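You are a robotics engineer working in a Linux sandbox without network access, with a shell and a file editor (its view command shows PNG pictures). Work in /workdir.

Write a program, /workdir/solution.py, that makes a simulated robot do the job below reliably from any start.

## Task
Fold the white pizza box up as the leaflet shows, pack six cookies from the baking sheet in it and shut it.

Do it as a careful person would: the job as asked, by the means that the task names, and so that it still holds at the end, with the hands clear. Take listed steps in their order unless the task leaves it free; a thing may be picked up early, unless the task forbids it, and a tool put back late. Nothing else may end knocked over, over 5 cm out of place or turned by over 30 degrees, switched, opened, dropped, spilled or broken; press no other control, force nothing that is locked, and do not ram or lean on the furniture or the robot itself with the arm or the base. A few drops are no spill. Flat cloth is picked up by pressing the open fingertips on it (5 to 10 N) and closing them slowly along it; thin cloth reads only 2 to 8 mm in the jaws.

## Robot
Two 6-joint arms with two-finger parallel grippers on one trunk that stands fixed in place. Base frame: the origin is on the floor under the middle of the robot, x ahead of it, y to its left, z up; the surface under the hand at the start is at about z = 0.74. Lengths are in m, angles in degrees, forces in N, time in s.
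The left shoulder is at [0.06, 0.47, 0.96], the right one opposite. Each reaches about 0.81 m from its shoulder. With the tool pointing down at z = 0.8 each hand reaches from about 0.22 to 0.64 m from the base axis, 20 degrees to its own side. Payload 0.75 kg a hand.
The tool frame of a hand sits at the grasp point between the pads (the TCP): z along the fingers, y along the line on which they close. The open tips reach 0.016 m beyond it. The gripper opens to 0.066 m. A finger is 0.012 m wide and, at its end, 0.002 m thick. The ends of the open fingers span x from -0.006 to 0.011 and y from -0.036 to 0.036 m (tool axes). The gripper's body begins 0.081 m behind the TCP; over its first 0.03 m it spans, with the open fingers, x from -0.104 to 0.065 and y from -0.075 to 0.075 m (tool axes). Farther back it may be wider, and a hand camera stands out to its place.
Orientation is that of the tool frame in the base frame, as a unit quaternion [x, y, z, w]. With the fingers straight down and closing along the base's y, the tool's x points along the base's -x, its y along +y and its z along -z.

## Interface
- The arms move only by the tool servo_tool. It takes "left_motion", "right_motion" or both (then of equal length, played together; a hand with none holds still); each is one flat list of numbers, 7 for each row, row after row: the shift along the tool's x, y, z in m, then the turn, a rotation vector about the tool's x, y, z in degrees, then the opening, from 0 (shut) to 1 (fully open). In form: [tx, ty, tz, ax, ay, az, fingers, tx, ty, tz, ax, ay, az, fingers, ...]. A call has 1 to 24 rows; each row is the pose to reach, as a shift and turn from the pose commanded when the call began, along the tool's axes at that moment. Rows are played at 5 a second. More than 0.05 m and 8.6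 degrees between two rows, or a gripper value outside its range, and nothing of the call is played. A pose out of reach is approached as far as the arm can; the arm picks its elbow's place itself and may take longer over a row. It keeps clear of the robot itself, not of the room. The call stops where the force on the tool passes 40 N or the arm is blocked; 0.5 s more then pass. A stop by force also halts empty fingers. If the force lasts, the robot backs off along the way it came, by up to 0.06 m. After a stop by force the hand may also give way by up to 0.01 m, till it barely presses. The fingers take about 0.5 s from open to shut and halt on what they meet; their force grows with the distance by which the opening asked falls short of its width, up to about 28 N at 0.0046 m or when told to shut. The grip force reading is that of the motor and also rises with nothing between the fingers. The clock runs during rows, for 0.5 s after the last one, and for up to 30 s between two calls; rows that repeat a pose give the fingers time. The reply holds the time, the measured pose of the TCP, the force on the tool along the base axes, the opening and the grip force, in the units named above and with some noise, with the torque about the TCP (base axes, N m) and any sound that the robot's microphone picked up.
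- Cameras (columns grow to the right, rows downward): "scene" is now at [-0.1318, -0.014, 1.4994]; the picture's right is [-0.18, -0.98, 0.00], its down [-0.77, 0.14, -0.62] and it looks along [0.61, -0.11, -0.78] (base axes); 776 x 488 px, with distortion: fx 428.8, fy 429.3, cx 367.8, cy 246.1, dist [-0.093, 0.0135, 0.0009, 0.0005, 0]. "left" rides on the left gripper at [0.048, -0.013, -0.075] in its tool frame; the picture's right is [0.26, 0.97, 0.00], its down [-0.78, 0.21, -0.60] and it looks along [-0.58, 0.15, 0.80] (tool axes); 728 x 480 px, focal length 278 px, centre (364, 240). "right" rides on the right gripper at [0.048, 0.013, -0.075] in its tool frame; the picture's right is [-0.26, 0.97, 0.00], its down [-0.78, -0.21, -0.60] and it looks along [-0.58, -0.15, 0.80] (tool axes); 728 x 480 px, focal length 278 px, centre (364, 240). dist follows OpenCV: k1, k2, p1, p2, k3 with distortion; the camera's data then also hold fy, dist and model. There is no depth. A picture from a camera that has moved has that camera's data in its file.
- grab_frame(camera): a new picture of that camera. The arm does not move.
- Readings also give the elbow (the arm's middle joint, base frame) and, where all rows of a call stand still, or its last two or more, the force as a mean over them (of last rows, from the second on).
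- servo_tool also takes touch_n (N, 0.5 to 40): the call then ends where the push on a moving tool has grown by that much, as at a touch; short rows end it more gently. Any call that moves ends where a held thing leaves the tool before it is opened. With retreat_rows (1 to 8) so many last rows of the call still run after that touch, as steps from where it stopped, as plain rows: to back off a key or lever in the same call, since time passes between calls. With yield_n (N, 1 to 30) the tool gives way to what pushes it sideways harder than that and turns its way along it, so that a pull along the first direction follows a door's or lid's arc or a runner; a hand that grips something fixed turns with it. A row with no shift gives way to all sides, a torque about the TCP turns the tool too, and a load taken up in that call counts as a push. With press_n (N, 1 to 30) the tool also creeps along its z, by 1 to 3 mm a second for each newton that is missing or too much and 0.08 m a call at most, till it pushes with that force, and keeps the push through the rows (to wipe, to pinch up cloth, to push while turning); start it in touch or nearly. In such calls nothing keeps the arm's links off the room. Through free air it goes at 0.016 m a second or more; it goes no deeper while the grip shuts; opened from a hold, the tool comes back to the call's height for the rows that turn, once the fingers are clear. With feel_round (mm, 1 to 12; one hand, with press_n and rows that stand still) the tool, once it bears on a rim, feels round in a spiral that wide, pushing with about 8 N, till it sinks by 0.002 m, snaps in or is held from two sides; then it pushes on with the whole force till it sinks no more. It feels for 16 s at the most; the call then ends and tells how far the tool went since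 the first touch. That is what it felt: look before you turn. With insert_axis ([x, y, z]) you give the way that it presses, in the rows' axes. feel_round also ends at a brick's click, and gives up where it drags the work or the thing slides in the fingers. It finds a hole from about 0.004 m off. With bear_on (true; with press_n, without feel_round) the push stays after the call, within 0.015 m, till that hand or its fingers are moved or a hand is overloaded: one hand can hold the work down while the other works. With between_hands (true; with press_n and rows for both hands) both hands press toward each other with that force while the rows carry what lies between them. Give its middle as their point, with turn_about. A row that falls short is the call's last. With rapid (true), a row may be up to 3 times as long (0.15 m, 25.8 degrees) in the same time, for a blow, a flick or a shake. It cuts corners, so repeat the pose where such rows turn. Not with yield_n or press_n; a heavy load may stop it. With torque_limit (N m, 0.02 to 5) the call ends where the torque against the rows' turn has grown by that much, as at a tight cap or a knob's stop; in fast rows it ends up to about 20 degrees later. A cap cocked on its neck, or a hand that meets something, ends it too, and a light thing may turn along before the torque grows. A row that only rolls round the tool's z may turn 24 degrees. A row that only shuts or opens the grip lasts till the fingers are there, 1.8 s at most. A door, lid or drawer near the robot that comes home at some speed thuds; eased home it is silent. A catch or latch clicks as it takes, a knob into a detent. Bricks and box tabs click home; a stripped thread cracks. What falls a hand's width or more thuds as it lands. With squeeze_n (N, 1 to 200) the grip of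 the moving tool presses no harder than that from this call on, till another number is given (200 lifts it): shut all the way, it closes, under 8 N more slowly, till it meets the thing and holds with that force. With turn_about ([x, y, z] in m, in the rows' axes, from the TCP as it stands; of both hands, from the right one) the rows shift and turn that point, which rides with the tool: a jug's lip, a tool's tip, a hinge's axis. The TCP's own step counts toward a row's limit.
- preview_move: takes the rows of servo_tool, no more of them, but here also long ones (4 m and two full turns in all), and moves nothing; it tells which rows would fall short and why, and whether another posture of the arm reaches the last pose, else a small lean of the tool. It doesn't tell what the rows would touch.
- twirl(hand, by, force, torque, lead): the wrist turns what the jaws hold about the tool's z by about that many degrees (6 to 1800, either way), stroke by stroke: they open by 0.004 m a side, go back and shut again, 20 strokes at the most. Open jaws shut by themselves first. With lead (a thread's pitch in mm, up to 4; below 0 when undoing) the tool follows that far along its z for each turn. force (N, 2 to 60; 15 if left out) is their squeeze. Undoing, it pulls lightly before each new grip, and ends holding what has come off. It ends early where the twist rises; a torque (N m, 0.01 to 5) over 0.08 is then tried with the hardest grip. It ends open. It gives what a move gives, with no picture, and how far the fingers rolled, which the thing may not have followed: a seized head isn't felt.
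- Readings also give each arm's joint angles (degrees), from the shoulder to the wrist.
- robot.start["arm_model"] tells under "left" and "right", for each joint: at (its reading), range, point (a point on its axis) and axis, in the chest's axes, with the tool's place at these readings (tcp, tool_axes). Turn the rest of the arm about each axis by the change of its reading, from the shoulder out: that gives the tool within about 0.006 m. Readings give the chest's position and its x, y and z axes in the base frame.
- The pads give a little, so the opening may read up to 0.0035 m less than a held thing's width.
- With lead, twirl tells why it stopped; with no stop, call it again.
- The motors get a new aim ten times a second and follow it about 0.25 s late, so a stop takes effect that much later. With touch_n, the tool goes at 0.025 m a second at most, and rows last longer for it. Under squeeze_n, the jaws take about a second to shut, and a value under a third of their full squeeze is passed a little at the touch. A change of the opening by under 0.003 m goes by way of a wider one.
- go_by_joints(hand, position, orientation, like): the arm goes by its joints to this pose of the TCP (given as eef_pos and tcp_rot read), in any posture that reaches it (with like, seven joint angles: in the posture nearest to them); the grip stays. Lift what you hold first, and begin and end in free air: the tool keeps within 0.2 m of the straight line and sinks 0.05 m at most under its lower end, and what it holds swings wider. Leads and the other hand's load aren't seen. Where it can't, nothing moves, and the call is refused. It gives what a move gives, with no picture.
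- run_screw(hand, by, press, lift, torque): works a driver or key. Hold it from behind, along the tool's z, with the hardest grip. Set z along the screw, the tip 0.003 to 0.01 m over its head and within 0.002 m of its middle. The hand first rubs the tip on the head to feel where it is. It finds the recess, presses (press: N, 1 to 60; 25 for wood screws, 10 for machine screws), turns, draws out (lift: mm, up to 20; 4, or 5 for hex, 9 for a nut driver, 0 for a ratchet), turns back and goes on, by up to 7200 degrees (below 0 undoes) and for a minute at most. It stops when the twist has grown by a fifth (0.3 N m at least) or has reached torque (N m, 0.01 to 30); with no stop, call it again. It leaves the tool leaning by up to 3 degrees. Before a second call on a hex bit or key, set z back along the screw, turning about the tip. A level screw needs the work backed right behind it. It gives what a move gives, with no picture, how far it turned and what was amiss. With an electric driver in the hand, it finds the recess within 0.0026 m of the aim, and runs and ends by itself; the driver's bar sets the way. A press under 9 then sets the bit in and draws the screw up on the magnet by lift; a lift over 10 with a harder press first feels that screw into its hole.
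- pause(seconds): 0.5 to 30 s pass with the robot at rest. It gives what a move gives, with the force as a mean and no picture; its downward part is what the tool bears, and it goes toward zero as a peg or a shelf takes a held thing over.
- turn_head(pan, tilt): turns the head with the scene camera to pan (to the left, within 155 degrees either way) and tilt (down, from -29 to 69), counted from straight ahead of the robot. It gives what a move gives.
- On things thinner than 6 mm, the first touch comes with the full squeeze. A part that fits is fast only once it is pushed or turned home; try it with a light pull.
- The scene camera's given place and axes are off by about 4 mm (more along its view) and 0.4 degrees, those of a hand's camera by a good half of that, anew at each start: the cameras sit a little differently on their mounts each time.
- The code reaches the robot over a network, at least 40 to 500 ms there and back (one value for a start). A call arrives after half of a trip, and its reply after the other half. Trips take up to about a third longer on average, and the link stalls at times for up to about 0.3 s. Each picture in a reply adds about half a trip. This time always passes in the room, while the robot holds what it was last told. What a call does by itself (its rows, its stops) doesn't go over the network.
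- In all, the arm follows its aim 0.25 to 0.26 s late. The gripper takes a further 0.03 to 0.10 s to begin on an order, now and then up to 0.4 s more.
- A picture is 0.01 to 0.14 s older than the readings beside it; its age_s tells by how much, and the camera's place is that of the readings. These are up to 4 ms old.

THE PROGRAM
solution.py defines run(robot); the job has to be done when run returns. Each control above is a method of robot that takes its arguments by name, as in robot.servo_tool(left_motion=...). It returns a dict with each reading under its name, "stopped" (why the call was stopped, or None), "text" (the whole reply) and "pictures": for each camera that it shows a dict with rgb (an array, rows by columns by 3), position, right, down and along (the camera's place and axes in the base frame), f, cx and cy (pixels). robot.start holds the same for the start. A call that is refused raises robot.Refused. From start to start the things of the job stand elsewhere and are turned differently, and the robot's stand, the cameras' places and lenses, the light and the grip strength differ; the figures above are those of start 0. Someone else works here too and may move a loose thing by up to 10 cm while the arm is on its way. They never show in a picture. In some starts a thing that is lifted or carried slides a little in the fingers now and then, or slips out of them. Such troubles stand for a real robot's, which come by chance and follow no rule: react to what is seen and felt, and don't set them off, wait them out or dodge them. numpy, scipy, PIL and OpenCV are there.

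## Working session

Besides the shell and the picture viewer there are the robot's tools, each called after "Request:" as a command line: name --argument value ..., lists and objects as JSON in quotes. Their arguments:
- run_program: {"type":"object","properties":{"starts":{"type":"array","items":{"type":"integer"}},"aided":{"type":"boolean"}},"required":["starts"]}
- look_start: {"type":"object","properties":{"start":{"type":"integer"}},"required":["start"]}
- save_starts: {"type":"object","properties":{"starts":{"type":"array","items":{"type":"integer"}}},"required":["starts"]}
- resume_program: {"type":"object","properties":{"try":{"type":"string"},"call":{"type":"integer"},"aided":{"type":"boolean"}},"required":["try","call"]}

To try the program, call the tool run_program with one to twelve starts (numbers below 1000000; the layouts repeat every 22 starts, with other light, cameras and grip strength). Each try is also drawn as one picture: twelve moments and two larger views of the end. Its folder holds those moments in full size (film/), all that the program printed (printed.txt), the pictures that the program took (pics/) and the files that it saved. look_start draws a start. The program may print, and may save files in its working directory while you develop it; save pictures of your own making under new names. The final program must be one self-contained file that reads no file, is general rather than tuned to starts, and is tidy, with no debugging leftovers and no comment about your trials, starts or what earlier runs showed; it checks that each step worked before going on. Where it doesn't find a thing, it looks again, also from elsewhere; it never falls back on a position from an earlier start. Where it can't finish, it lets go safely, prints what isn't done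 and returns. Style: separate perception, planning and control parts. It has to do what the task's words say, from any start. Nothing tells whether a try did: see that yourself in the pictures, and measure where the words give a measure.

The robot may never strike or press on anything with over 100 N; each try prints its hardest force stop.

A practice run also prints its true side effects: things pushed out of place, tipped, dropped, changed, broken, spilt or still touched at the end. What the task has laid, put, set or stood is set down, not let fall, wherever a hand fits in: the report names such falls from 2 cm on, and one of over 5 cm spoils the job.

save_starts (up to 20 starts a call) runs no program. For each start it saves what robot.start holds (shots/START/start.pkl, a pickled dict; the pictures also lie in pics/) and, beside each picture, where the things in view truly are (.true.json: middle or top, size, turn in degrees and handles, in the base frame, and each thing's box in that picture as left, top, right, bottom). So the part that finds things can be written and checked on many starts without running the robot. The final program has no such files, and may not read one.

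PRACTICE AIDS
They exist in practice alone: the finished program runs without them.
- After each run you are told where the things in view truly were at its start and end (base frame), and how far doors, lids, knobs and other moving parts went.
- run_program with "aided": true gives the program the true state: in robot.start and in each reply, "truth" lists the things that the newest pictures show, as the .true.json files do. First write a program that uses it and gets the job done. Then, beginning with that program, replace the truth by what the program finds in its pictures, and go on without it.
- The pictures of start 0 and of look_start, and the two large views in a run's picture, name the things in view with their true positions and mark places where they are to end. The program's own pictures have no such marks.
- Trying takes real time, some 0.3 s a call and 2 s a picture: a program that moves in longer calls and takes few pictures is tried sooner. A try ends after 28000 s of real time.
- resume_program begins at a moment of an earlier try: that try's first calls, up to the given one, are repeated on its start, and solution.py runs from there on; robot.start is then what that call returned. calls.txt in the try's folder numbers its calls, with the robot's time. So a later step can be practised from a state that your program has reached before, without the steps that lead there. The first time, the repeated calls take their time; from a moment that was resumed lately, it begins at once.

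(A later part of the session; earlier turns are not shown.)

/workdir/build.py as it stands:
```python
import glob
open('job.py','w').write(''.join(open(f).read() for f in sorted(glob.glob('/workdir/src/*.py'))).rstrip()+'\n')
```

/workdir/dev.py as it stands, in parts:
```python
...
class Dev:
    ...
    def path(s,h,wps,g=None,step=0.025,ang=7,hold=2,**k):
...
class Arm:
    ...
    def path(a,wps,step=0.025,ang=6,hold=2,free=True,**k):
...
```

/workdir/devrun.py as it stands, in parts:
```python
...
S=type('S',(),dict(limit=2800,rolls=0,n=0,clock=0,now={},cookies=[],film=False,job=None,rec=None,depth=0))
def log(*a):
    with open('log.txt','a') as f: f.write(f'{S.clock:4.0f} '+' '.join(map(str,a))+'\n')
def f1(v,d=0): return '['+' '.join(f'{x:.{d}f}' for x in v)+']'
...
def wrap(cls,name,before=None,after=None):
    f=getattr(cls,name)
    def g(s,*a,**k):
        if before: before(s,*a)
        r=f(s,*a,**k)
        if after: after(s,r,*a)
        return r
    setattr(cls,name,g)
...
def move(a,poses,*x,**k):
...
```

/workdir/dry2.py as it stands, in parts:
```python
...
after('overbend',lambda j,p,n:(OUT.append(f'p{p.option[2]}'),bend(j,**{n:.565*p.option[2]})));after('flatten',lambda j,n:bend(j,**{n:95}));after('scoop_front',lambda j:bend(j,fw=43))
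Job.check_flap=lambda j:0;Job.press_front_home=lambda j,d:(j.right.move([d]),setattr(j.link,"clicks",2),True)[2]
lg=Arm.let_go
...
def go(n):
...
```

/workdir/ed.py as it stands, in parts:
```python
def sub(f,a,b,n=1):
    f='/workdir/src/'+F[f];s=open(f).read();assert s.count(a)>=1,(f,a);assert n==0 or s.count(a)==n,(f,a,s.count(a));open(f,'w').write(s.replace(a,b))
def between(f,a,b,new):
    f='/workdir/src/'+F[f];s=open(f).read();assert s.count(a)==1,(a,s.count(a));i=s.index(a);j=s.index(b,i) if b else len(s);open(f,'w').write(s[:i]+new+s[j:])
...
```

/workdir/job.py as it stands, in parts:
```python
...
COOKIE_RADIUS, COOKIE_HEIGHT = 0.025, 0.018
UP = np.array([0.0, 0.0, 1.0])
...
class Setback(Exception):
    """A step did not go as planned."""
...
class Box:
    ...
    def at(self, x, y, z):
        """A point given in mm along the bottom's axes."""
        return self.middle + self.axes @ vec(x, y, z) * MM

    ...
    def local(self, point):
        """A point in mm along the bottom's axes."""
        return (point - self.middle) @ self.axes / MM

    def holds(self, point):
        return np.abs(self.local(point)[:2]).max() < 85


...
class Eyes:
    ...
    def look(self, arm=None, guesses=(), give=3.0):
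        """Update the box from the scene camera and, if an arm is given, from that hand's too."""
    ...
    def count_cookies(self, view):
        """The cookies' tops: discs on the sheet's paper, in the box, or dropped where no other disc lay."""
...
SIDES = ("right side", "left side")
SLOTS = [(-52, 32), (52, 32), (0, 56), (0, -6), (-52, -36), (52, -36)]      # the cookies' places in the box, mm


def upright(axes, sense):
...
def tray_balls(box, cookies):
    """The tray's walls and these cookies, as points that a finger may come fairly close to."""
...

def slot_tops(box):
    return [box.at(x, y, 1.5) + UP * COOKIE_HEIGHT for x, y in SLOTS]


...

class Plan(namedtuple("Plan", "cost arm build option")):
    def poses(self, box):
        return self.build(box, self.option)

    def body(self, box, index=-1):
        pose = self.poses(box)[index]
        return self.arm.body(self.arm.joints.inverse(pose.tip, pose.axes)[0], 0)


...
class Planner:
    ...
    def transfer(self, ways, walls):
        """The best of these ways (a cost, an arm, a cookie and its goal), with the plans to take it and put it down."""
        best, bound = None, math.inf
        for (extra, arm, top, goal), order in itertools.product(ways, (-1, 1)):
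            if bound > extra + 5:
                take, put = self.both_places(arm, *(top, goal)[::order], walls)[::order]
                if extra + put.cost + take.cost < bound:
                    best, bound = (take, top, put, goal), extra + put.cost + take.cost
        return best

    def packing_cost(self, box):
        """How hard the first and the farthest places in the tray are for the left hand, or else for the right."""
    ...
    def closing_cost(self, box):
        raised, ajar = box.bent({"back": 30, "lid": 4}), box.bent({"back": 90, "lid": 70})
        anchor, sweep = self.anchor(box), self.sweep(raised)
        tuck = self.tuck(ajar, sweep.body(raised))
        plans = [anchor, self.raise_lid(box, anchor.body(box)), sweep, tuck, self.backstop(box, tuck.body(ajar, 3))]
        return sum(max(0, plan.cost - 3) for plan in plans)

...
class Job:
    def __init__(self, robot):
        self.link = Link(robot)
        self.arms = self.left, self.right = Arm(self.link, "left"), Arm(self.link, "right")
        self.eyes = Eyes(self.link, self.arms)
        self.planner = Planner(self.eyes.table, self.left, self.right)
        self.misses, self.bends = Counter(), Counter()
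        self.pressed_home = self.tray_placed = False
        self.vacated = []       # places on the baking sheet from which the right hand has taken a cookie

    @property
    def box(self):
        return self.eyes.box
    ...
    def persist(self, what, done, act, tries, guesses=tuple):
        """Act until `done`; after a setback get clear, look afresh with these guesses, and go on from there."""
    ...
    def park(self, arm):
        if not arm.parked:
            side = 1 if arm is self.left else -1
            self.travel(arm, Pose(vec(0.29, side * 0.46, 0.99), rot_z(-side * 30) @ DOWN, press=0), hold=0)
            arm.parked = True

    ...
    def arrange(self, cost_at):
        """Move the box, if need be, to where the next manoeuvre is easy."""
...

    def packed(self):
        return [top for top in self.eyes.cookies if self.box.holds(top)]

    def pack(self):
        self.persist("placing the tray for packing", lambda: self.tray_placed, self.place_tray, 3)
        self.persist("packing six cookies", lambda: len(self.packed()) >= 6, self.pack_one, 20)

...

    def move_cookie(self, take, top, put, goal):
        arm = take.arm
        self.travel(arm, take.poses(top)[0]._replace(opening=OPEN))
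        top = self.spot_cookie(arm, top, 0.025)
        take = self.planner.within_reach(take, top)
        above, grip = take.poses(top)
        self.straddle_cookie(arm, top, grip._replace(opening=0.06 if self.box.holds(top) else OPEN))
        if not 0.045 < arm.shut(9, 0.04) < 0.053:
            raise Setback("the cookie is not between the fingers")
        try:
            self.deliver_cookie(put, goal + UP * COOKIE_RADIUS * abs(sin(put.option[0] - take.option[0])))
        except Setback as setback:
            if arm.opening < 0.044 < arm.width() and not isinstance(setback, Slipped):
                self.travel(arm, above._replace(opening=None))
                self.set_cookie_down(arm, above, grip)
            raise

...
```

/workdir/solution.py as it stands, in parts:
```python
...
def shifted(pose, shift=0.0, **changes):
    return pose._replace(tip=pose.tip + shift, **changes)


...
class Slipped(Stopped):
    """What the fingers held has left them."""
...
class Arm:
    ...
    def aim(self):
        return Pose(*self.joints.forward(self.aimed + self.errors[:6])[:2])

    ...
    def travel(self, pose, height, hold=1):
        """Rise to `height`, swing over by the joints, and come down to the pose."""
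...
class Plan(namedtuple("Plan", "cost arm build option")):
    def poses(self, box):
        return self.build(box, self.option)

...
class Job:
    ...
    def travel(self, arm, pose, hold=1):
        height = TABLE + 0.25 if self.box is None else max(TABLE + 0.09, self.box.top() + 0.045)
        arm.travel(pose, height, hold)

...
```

```bash
cd /workdir && cat ed.py && cat > /tmp/e1.py <<'EOF'
from ed import *
sub('d','''def slot_tops(box):
    return [box.at(x, y, 1.5) + UP * COOKIE_HEIGHT for x, y in SLOTS]
''','''def slot_tops(box, slots=SLOTS):
    return [box.at(x, y, 1.5) + UP * COOKIE_HEIGHT for x, y in slots]


def room_at(top, cookies):
    return min((math.dist(top, other) for other in cookies), default=math.inf)


def free_places(box, cookies):
    """The slots that these cookies leave free, or else the place in the tray that is farthest from them."""
    spares = slot_tops(box, itertools.product(range(-60, 61, 4), repeat=2))
    return ([top for top in slot_tops(box) if room_at(top, cookies) > 0.047]
            or [max(spares, key=lambda top: room_at(top, cookies))])
''')
sub('d','''                    best, bound = (take, top, put, goal), extra + put.cost + take.cost
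        return best
''','''                    best, bound = Transfer(take, top, put, goal), extra + put.cost + take.cost
        return best

    def fill(self, box, inside, loose, vacated):
        """Bring one cookie to the next free place, or to where the right hand can take it over from the left."""
        first, *rest = sorted(loose, key=lambda top: top[1])
        free, handover = free_places(box, inside), slot_tops(box)[-1]
        relayed = [top for top in inside if math.dist(top, handover) < 0.032]
        staying = [top for top in inside if math.dist(top, handover) >= 0.032]
        ways = [(0, self.left, first, free[0]), (2, self.right, first, free[0])]
        ways += [(-20, self.right, top, free[0]) for top in relayed] or [(12, self.left, first, free[-1])]
        ways += [(10, self.left, first, spot) for spot in vacated
                 if spot[1] < first[1] - 0.02 and math.dist(spot, first) > 0.05]
        return self.transfer(ways, tray_balls(box, staying + rest))

    def tidy(self, box, inside, laid):
        """Bring a cookie that has fallen or slid in the tray to a free place, if the fingers have room round it."""
        for top in inside:
            others = [other for other in inside if other is not top]
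            if room_at(top, slot_tops(box, laid)) > ASTRAY and room_at(top, others) > 0.042:
                ways = [(3 * rank, arm, top, goal) for rank, goal in enumerate(free_places(box, others))
                        for arm in (self.left, self.right)]
                transfer = self.transfer(ways, tray_balls(box, others))
                if transfer.take.cost + transfer.put.cost < 25:
                    return transfer
        return None
''')
sub('d','''class Plan(namedtuple(''','''Transfer = namedtuple("Transfer", "take top put goal")


class Plan(namedtuple(''')
sub('d','''# the cookies' places in the box, mm
''','''# the cookies' places in the box, mm
ASTRAY = 0.02       # a cookie this far from where one was set down has fallen or slid
''')
sub('e','''        self.vacated = []       # places on the baking sheet from which the right hand has taken a cookie
''','''        self.vacated = []       # places on the baking sheet from which the right hand has taken a cookie
        self.laid = []          # places in the tray (mm) where a cookie has been set down and still lies
        self.tidyings = 0
''')
between('e','''        self.persist("packing six cookies"''','''    def move_cookie(''','''        self.persist("packing six cookies", lambda: self.tray_full, self.pack_one, 26)

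    def place_tray(self):
        self.arrange(lambda box: self.planner.packing_cost(box) + self.planner.closing_cost(box))
        self.tray_placed = True

    def take_stock(self):
        """The cookies in the tray, and those outside it."""
        for arm in self.arms:
            self.park(arm)
        self.eyes.count_cookies(self.eyes.look().views[0])
        box, cookies = self.box, self.eyes.cookies
        self.laid = [place for place, top in zip(self.laid, slot_tops(box, self.laid)) if room_at(top, cookies) <= ASTRAY]
        return [top for top in cookies if box.holds(top)], [top for top in cookies if not box.holds(top)]

    def pack_one(self):
        """Lay a stray cookie in the tray properly, or else fetch the next one."""
        (inside, loose), box = self.take_stock(), self.box
        transfer = self.planner.tidy(box, inside, self.laid) if self.tidyings < 6 else None
        if transfer:
            self.tidyings += 1
        elif len(inside) >= 6:
            self.tray_full = True
            return
        elif loose:
            transfer = self.planner.fill(box, inside, loose, self.vacated)
        else:
            raise Setback("no more cookies can be seen")
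        self.move_cookie(*transfer)
        if box.holds(transfer.goal):
            self.laid.append(box.local(transfer.goal)[:2])
        if transfer.take.arm is self.right and transfer.take.cost < 8 and not box.holds(transfer.top):
            self.vacated.append(transfer.top)

''')
sub('e','''    def packed(self):
        return [top for top in self.eyes.cookies if self.box.holds(top)]

''','')
sub('e','self.pressed_home = self.tray_placed = False','self.pressed_home = self.tray_placed = self.tray_full = False')
EOF
PYTHONPATH=/workdir python3 /tmp/e1.py && python3 build.py && grep -n "packed()" src/*.py; sed -n 484,540p src/e_job.py; awk 'length>120' job.py
```

```text
def sub(f,a,b,n=1):
    f='/workdir/src/'+F[f];s=open(f).read();assert s.count(a)>=1,(f,a);assert n==0 or s.count(a)==n,(f,a,s.count(a));open(f,'w').write(s.replace(a,b))
def between(f,a,b,new):
    f='/workdir/src/'+F[f];s=open(f).read();assert s.count(a)==1,(a,s.count(a));i=s.index(a);j=s.index(b,i) if b else len(s);open(f,'w').write(s[:i]+new+s[j:])
F=dict(a='a_geometry.py',b='b_perception.py',c='c_control.py',d='d_planning.py',e='e_job.py')
                raise Stopped("the finger missed the rim")
        return bool(self.link.clicks or depths[-1] > min(2.5 * MM, depths[1] + 2.3 * MM))

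    # --- cookies ---

    def pack(self):
        self.persist("placing the tray for packing", lambda: self.tray_placed, self.place_tray, 3)
        self.persist("packing six cookies", lambda: self.tray_full, self.pack_one, 26)

    def place_tray(self):
        self.arrange(lambda box: self.planner.packing_cost(box) + self.planner.closing_cost(box))
        self.tray_placed = True

    def take_stock(self):
        """The cookies in the tray, and those outside it."""
        for arm in self.arms:
            self.park(arm)
        self.eyes.count_cookies(self.eyes.look().views[0])
        box, cookies = self.box, self.eyes.cookies
        self.laid = [place for place, top in zip(self.laid, slot_tops(box, self.laid)) if room_at(top, cookies) <= ASTRAY]
        return [top for top in cookies if box.holds(top)], [top for top in cookies if not box.holds(top)]

    def pack_one(self):
        """Lay a stray cookie in the tray properly, or else fetch the next one."""
        (inside, loose), box = self.take_stock(), self.box
        transfer = self.planner.tidy(box, inside, self.laid) if self.tidyings < 6 else None
        if transfer:
            self.tidyings += 1
        elif len(inside) >= 6:
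            self.tray_full = True
            return
        elif loose:
            transfer = self.planner.fill(box, inside, loose, self.vacated)
        else:
            raise Setback("no more cookies can be seen")
        self.move_cookie(*transfer)
        if box.holds(transfer.goal):
            self.laid.append(box.local(transfer.goal)[:2])
        if transfer.take.arm is self.right and transfer.take.cost < 8 and not box.holds(transfer.top):
            self.vacated.append(transfer.top)

    def move_cookie(self, take, top, put, goal):
        arm = take.arm
        self.travel(arm, take.poses(top)[0]._replace(opening=OPEN))
        top = self.spot_cookie(arm, top, 0.025)
        take = self.planner.within_reach(take, top)
        above, grip = take.poses(top)
        self.straddle_cookie(arm, top, grip._replace(opening=0.06 if self.box.holds(top) else OPEN))
        if not 0.045 < arm.shut(9, 0.04) < 0.053:
            raise Setback("the cookie is not between the fingers")
        try:
            self.deliver_cookie(put, goal + UP * COOKIE_RADIUS * abs(sin(put.option[0] - take.option[0])))
        except Setback as setback:
            if arm.opening < 0.044 < arm.width() and not isinstance(setback, Slipped):
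                self.travel(arm, above._replace(opening=None))
                self.set_cookie_down(arm, above, grip)
            raise
        self.laid = [place for place, top in zip(self.laid, slot_tops(box, self.laid)) if room_at(top, cookies) <= ASTRAY]
```

```bash
cd /workdir && cat > /tmp/e2.py <<'EOF'
from ed import *
sub('e','''        self.laid = [place for place, top in zip(self.laid, slot_tops(box, self.laid)) if room_at(top, cookies) <= ASTRAY]
''','''        self.laid = [place for place in self.laid if room_at(slot_tops(box, [place])[0], cookies) <= ASTRAY]
''')
EOF
PYTHONPATH=/workdir python3 /tmp/e2.py && python3 build.py && python3 - <<'EOF'
import glob,re,numpy as np
SL=np.array([(-52, 32), (52, 32), (0, 56), (0, -6), (-52, -36), (52, -36)])
E={i:[] for i in range(6)};M=[]
for f in glob.glob('/workdir/runs/0[67]*/**/log.txt',recursive=True):
    for l in open(f):
        if ' count ' in l:
            for m in re.findall(r'\[(-?\d+) (-?\d+)\]',l):
                p=np.array(list(map(int,m)));d=np.linalg.norm(SL-p,axis=1);i=d.argmin();E[i].append(p-SL[i]);M.append((np.sort(d)[1],d.min(),f.split('/')[3]))
for i in E:
    e=np.array(E[i]);print(i,len(e),e.mean(0).round(1),e.std(0).round(1),np.percentile(np.linalg.norm(e,axis=1),[50,90,99,100]).round(1))
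print(sorted({(round(a),round(b),c) for a,b,c in M})[:30])
EOF
cat pt.py | head -30; cat lg2; cat rl
```

```text
0 303 [ 3.6 -2.3] [2.8 2.5] [ 5.1  8.5 10.3 10.3]
1 249 [ 3.4 -2. ] [2.7 3.4] [ 5.   8.1 13.2 13.2]
2 181 [ 4.1 -2.5] [2.6 1.9] [ 5.   8.6 11.7 12.8]
3 143 [ 3.7 -1.2] [2.7 2.5] [ 4.1  9.1 12.  12. ]
4 90 [ 4.1 -1. ] [2.3 2.5] [ 5.1  7.6 10.2 10.4]
5 52 [ 2.7 -1. ] [2.  2.3] [4.1 5.8 6.7 7. ]
[(45, 13, '066_start36'), (46, 11, '066_start25'), (46, 11, '066_start36'), (46, 12, '066_start24'), (47, 11, '066_start24'), (48, 9, '066_start26'), (48, 9, '075_start456'), (48, 10, '075_start456'), (48, 12, '065_start29'), (49, 8, '062_start5'), (49, 8, '065_start35'), (49, 8, '066_start22'), (49, 8, '066_start26'), (49, 9, '066_start22'), (49, 11, '065_start29'), (50, 7, '062_start5'), (50, 7, '065_start35'), (50, 7, '075_start456'), (50, 10, '066_start24'), (50, 10, '066_start29'), (50, 11, '066_start37'), (51, 6, '062_start9'), (51, 6, '066_start37'), (51, 6, '075_start551'), (51, 7, '062_start5'), (51, 7, '062_start9'), (51, 7, '065_start33'), (51, 7, '075_start456'), (51, 8, '062_start9'), (51, 9, '066_start24')]
import sys,json,pickle,glob,time,re;sys.path.insert(0,'/workdir')
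from job import *
np.set_printoptions(precision=2,suppress=True,linewidth=200)
SH={'rs':'right side','ls':'left side','rfe':'right front ear','lfe':'left front ear','rbe':'right back ear','lbe':'left back ear','fw':'front','wt':'rim','iw':'inner','bw':'back','l':'lid','rlw':'right wing','llw':'left wing','lf':'flap'}
def loadpic(f):
    c=json.load(open(f+'.json'));c['rgb']=cv2.imread(f+'.png')[...,::-1].copy();return c
def nominal(c): return np.array(c['position'],float),Rotation.from_matrix(np.array([c['right'],c['down'],c['along']]).T).as_matrix()
def draw(view,box,zoom=2,crop=True):
    im=cv2.resize(view.rgb[...,::-1],None,fx=zoom,fy=zoom,interpolation=cv2.INTER_CUBIC);e=expected_edges(view,box)
    for p,c,w in zip(e.pixel,e.cut,e.weight): cv2.circle(im,tuple(np.round(((p+.5)*zoom-.5)*8).astype(int)),7,(0,0,255) if c else (0,200,0) if w>.3 else (255,0,0),-1,cv2.LINE_AA,3)
    if crop and len(e.pixel):
        c=np.clip((e.pixel.min(0)+e.pixel.max(0))/2*zoom,[364,240],np.array(im.shape[1::-1])-[364,240]).astype(int);im=im[c[1]-240:c[1]+240,c[0]-364:c[0]+364]
    return im
def sheet(ims,cols,f='v/a.png'):
    ims=[cv2.resize(i,ims[0].shape[1::-1]) for i in ims];ims+=[ims[0]*0]*(-len(ims)%cols);cv2.imwrite('/workdir/'+f,np.vstack([np.hstack(ims[i:i+cols]) for i in range(0,len(ims),cols)]))
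def replay(run):
    """yield (name, pic, truth Box, set of fresh angles, camera pose)"""
    import lib,vis
    d=lib.Link.__new__(lib.Link);d.r={};d.seen={};d.now={};X={}
    for l in open(f'/workdir/runs/{run}/log.txt'):
        if l.startswith('calib'):
            w=l.split()
            if w[1] in('left','right'): h=w[1]
            if '[' in l: X[h]=np.array(l[l.index('[')+1:l.index(']')].split(),float)
    n=int(run.split('start')[1]);st=pickle.load(open(f'/workdir/shots/{n}/start.pkl','rb'));b=None
    for f in sorted(glob.glob(f'/workdir/runs/{run}/p[0-9]*.json')):
        f=f[:-5];c=json.load(open(f+'.json'));d.note(c['r'])
        if 'b' not in d.seen: continue
        b=lib.Box(d) if b is None else b.sync();pose=nominal(c);h={'r':'right','l':'left'}.get(f[-1])
        if h:
#!/bin/bash
# lg2 RUN from_time to_time
for f in $(ls -d /workdir/runs/$1); do echo "== $f"; awk -v a=${2:-0} -v b=${3:-99999} '$1>=a && $1<=b' $f/log.txt | grep -v "${4:-seat rise\|sight [rl] \|^ *[0-9]*     \[}" | sed -E 's/stopped in //; s/\(the readings.*//; s/; the commanded.*//; s/ +/ /g; s/folding the //' | cut -c1-130; done
#!/bin/bash
# rl RUN_start nth nlines
f=/workdir/runs/$1/log.txt; t=$(grep -n "> roll_front" $f | sed -n ${2:-1}p | cut -d: -f1); echo "== $1"; tail -n +$t $f | head -${3:-40} | grep -v "look#\|plan wall\|shut r" | sed -E 's/stopped in //; s/\(the readings.*//; s/; the commanded.*//; s/\([0-9]+,-?[0-9]+,[0-9]+\) //; s/ ls=[0-9]+//; s/ rs=[0-9]+//; s/ +/ /g' | cut -c1-110
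```

```bash
cd /workdir && cat > /tmp/e3.py <<'EOF'
from ed import *
sub('d','room_at(top, cookies) > 0.047]','room_at(top, cookies) > OVERLAP]')
sub('d','room_at(top, others) > 0.042:','room_at(top, others) > OVERLAP:')
sub('d','''has fallen or slid
''','''has fallen or slid
OVERLAP = 0.04      # cookies whose middles are nearer than this lie one on the other
''')
EOF
PYTHONPATH=/workdir python3 /tmp/e3.py && python3 build.py && cat > /tmp/cm.py <<'EOF'
import sys;sys.path.insert(0,'/workdir')
from dry2 import *
import dry2
pk=Job.pack
def pack(j):
    pk(j);b=j.box;print(OUT[-12:],b.x,b.y,b.yaw)
    for laid in([],SLOTS[:2]):
      for y in(70,40,0,-40,-68):
        row=[]
        for x in(-70,-40,0,40,70):
            top=slot_tops(b,[(x,y)])[0];t0=time.time();t=j.planner.tidy(b,[top]+slot_tops(b,laid),laid)
            row.append((f'{t.take.arm.hand[0]}{t.take.cost:3.0f}/{t.put.cost:2.0f}>{np.round(b.local(t.goal)[:2]).astype(int)}' if t else '-').ljust(20)+f'{time.time()-t0:3.0f}s')
        print(y,*row,sep=' | ')
    raise Exception('x')
Job.pack=pack
go(sys.argv[1])
EOF
for n in 12 3; do python3 /tmp/cm.py $n > /tmp/cm$n.txt 2>&1 & done; wait; cut -c1-220 /tmp/cm12.txt /tmp/cm3.txt
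```

```text
12 9s/457s (399,-96,182) rs (430,-96,182) p140 ls (370,-156,180) p140 lbe rbe lfe (370,-306,180) rfe fw (355,-141,180) roll(0,0.05,1,0)c2/1/1 [g six cookies, shutting the lid.]
3 1s/476s (334,-65,143) ls (370,-65,143) p140 rs p140 lbe earR!12 rbe (400,-95,180) lfe (340,-35,180) earL rfe (370,-65,180) fw roll(0,0.05,1,0)c2/1/5 [g six cookies, shutting the lid.]
```

```bash
cd /workdir && sed -i 's/^pk=Job.pack/job.print=lambda s:print(s)\npk=Job.pack/' /tmp/cm.py && python3 /tmp/cm.py 3 | cut -c1-250
```

```text
Gave up at: <lambda>() takes 2 positional arguments but 3 were given. Not done: folding and locking the front wall, folding the lid's wings and flap, packing six cookies, shutting the lid.
3 1s/476s (334,-65,143) ls (370,-65,143) p140 rs p140 lbe earR!12 rbe (400,-95,180) lfe (340,-35,180) earL rfe (370,-65,180) fw roll(0,0.05,1,0)c2/1/5
```

```bash
cd /workdir && sed -i 's/Job.press_front_home=lambda j,d:/Job.press_front_home=lambda j,d,s:/' dry2.py && for n in 12 3; do python3 /tmp/cm.py $n > /tmp/cm$n.txt 2>&1 & done; wait; cut -c1-220 /tmp/cm12.txt /tmp/cm3.txt
```

```text
['(430,-96,180)', 'p136', 'pack', 'cl0/15', 'cr0/0', 'cl0/15', 'cr0/0', 'cl0/15', 'cr0/0', 'cl10/25', 'cl15/30', 'cl0/15'] 0.42999999999999994 -0.09599999999999637 180.0
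70 | r 15/ 0>[-52  32]     0s | r  1/ 0>[-52  32]     0s | r  0/ 0>[-52  32]     0s | r  0/ 0>[-52  32]     0s | r 23/ 0>[-52  32]     1s
40 | r  1/ 0>[-52  32]     0s | r  0/ 0>[-52  32]     0s | r  0/ 0>[-52  32]     0s | r  0/ 0>[-52  32]     0s | r  1/ 0>[-52  32]     0s
0 | r  1/ 0>[-52  32]     0s | r  0/ 0>[-52  32]     0s | r  0/ 0>[-52  32]     0s | r  0/ 0>[-52  32]     0s | r  1/ 0>[-52  32]     0s
-40 | r  2/ 0>[-52  32]     0s | r  0/ 0>[-52  32]     0s | r  0/ 0>[-52  32]     0s | r  0/ 0>[-52  32]     0s | r  3/ 0>[-52  32]     0s
-68 | r  9/ 0>[-52  32]     0s | r  1/ 0>[-52  32]     0s | r  1/ 0>[-52  32]     0s | r  1/ 0>[-52  32]     0s | r 15/ 2>[-52  32]     1s
70 | r 15/ 1>[ 0 56]       0s | -                     0s | r  0/ 0>[ 0 56]       0s | -                     0s | l 18/ 0>[ 0 -6]       1s
40 | -                     0s | -                     0s | r  0/ 0>[ 0 56]       0s | -                     0s | -                     0s
0 | -                     0s | -                     0s | r  0/ 0>[ 0 56]       0s | -                     0s | -                     0s
-40 | r  2/ 0>[ 0 56]       0s | r  0/ 0>[ 0 56]       0s | r  0/ 0>[ 0 56]       0s | r  0/ 0>[ 0 56]       0s | r  3/ 0>[ 0 56]       0s
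-68 | r  9/ 1>[ 0 56]       0s | r  1/ 0>[ 0 56]       0s | r  1/ 0>[ 0 56]       0s | r  1/ 0>[ 0 56]       0s | r 15/ 2>[ 0 56]       1s
Gave up at: x. Not done: packing six cookies, shutting the lid.
12 18s/925s (399,-96,182) rs (430,-96,182) p140 ls (370,-156,180) p140 lbe rbe lfe (370,-306,180) rfe fw (355,-141,180) roll(0,0.05,1,0)c2/1/1 llw (355,-96,180) p136 lf p126 rlw (430,-96,180) p136 pack cl0/15 cr0/0 cl0/1
['p126', 'rlw', '(430,-65,180)', 'p136', '(415,-35,180)', 'pack', 'cl15/30', 'cl0/15', 'cl10/25', 'cl0/10', 'cl0/10', 'cl0/0'] 0.4149999999999999 -0.03500000000006809 180.0
70 | r 15/ 0>[-52  32]     0s | l  0/ 0>[-52  32]     0s | l  0/ 0>[-52  32]     0s | l  1/ 0>[-52  32]     0s | l 14/ 0>[-52  32]     0s
40 | l  1/ 0>[-52  32]     0s | l  0/ 0>[-52  32]     0s | l  0/ 0>[-52  32]     0s | l  0/ 0>[-52  32]     0s | r  2/ 0>[-52  32]     0s
0 | l  1/ 0>[-52  32]     0s | l  0/ 0>[-52  32]     0s | l  0/ 0>[-52  32]     0s | l  1/ 0>[-52  32]     0s | r  5/ 0>[-52  32]     0s
-40 | l  5/ 0>[-52  32]     0s | l  0/ 0>[-52  32]     0s | l  0/ 0>[-52  32]     0s | l  0/ 0>[-52  32]     0s | r  4/ 0>[-52  32]     0s
-68 | r 15/ 0>[-52  32]     0s | r  3/ 0>[-52  32]     0s | r  0/ 0>[-52  32]     0s | r  1/ 0>[-52  32]     0s | r 14/ 0>[-52  32]     1s
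70 | r 15/ 1>[ 0 56]       0s | -                     0s | l  0/ 1>[ 0 56]       0s | -                     0s | l 14/ 1>[ 0 56]       1s
40 | -                     0s | -                     0s | l  1/ 1>[ 0 56]       0s | -                     0s | -                     0s
0 | -                     0s | -                     0s | l  0/ 1>[ 0 56]       0s | -                     0s | -                     0s
-40 | r  1/ 0>[ 0 56]       0s | l  0/ 1>[ 0 56]       0s | l  0/ 1>[ 0 56]       0s | l  0/ 1>[ 0 56]       0s | r  4/ 0>[ 0 56]       0s
-68 | r 15/ 1>[ 0 56]       0s | l  4/ 1>[ 0 56]       0s | r  0/ 0>[ 0 56]       0s | r  1/ 0>[ 0 56]       0s | r 14/ 1>[ 0 56]       1s
Gave up at: x. Not done: packing six cookies, shutting the lid.
3 9s/871s (334,-65,143) ls (370,-65,143) p140 rs p140 lbe earR!12 rbe (400,-95,180) lfe (340,-35,180) earL rfe (370,-65,180) fw roll(0,0.05,1,0)c2/1/5 llw p136 lf p126 rlw (430,-65,180) p136 (415,-35,180) pack cl15/30 cl
```

```bash
cd /workdir && cat > variant.py <<'EOF'
rng=np.random.default_rng(S.start+5);S.drops=0
_deliver=Job.deliver_cookie
def deliver(j,put,top):
    if S.drops<3 and rng.random()<.45:
        S.drops+=1;arm=put.arm;goal=j.box.local(top)[:2]
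        if j.box.holds(top):
            p=np.array([goal[0]+rng.uniform(-18,18),rng.uniform(-85,goal[1]+8)])
            there=slot_tops(j.box,[p])[0]
            j.travel(arm,shifted(put.poses(there)[0],UP*.015,opening=None))
            log('DROP at',f1(p));arm.move([arm.aim()._replace(opening=.058)])
            raise Slipped('test drop')
    _deliver(j,put,top)
Job.deliver_cookie=deliver
def tr(e,r,v): log('  true',[f1(e.box.local(c)) for c in S.cookies if np.abs(e.box.local(c)[:2]).max()<130])
wrap(Eyes,'count_cookies',None,tr)
Job.fold_lid_edges=lambda j:None
def end(j): raise TimeoutError('dev end')
Job.close_lid=end
EOF
cp devrun.py solution.py
```

```text
(no output)
```

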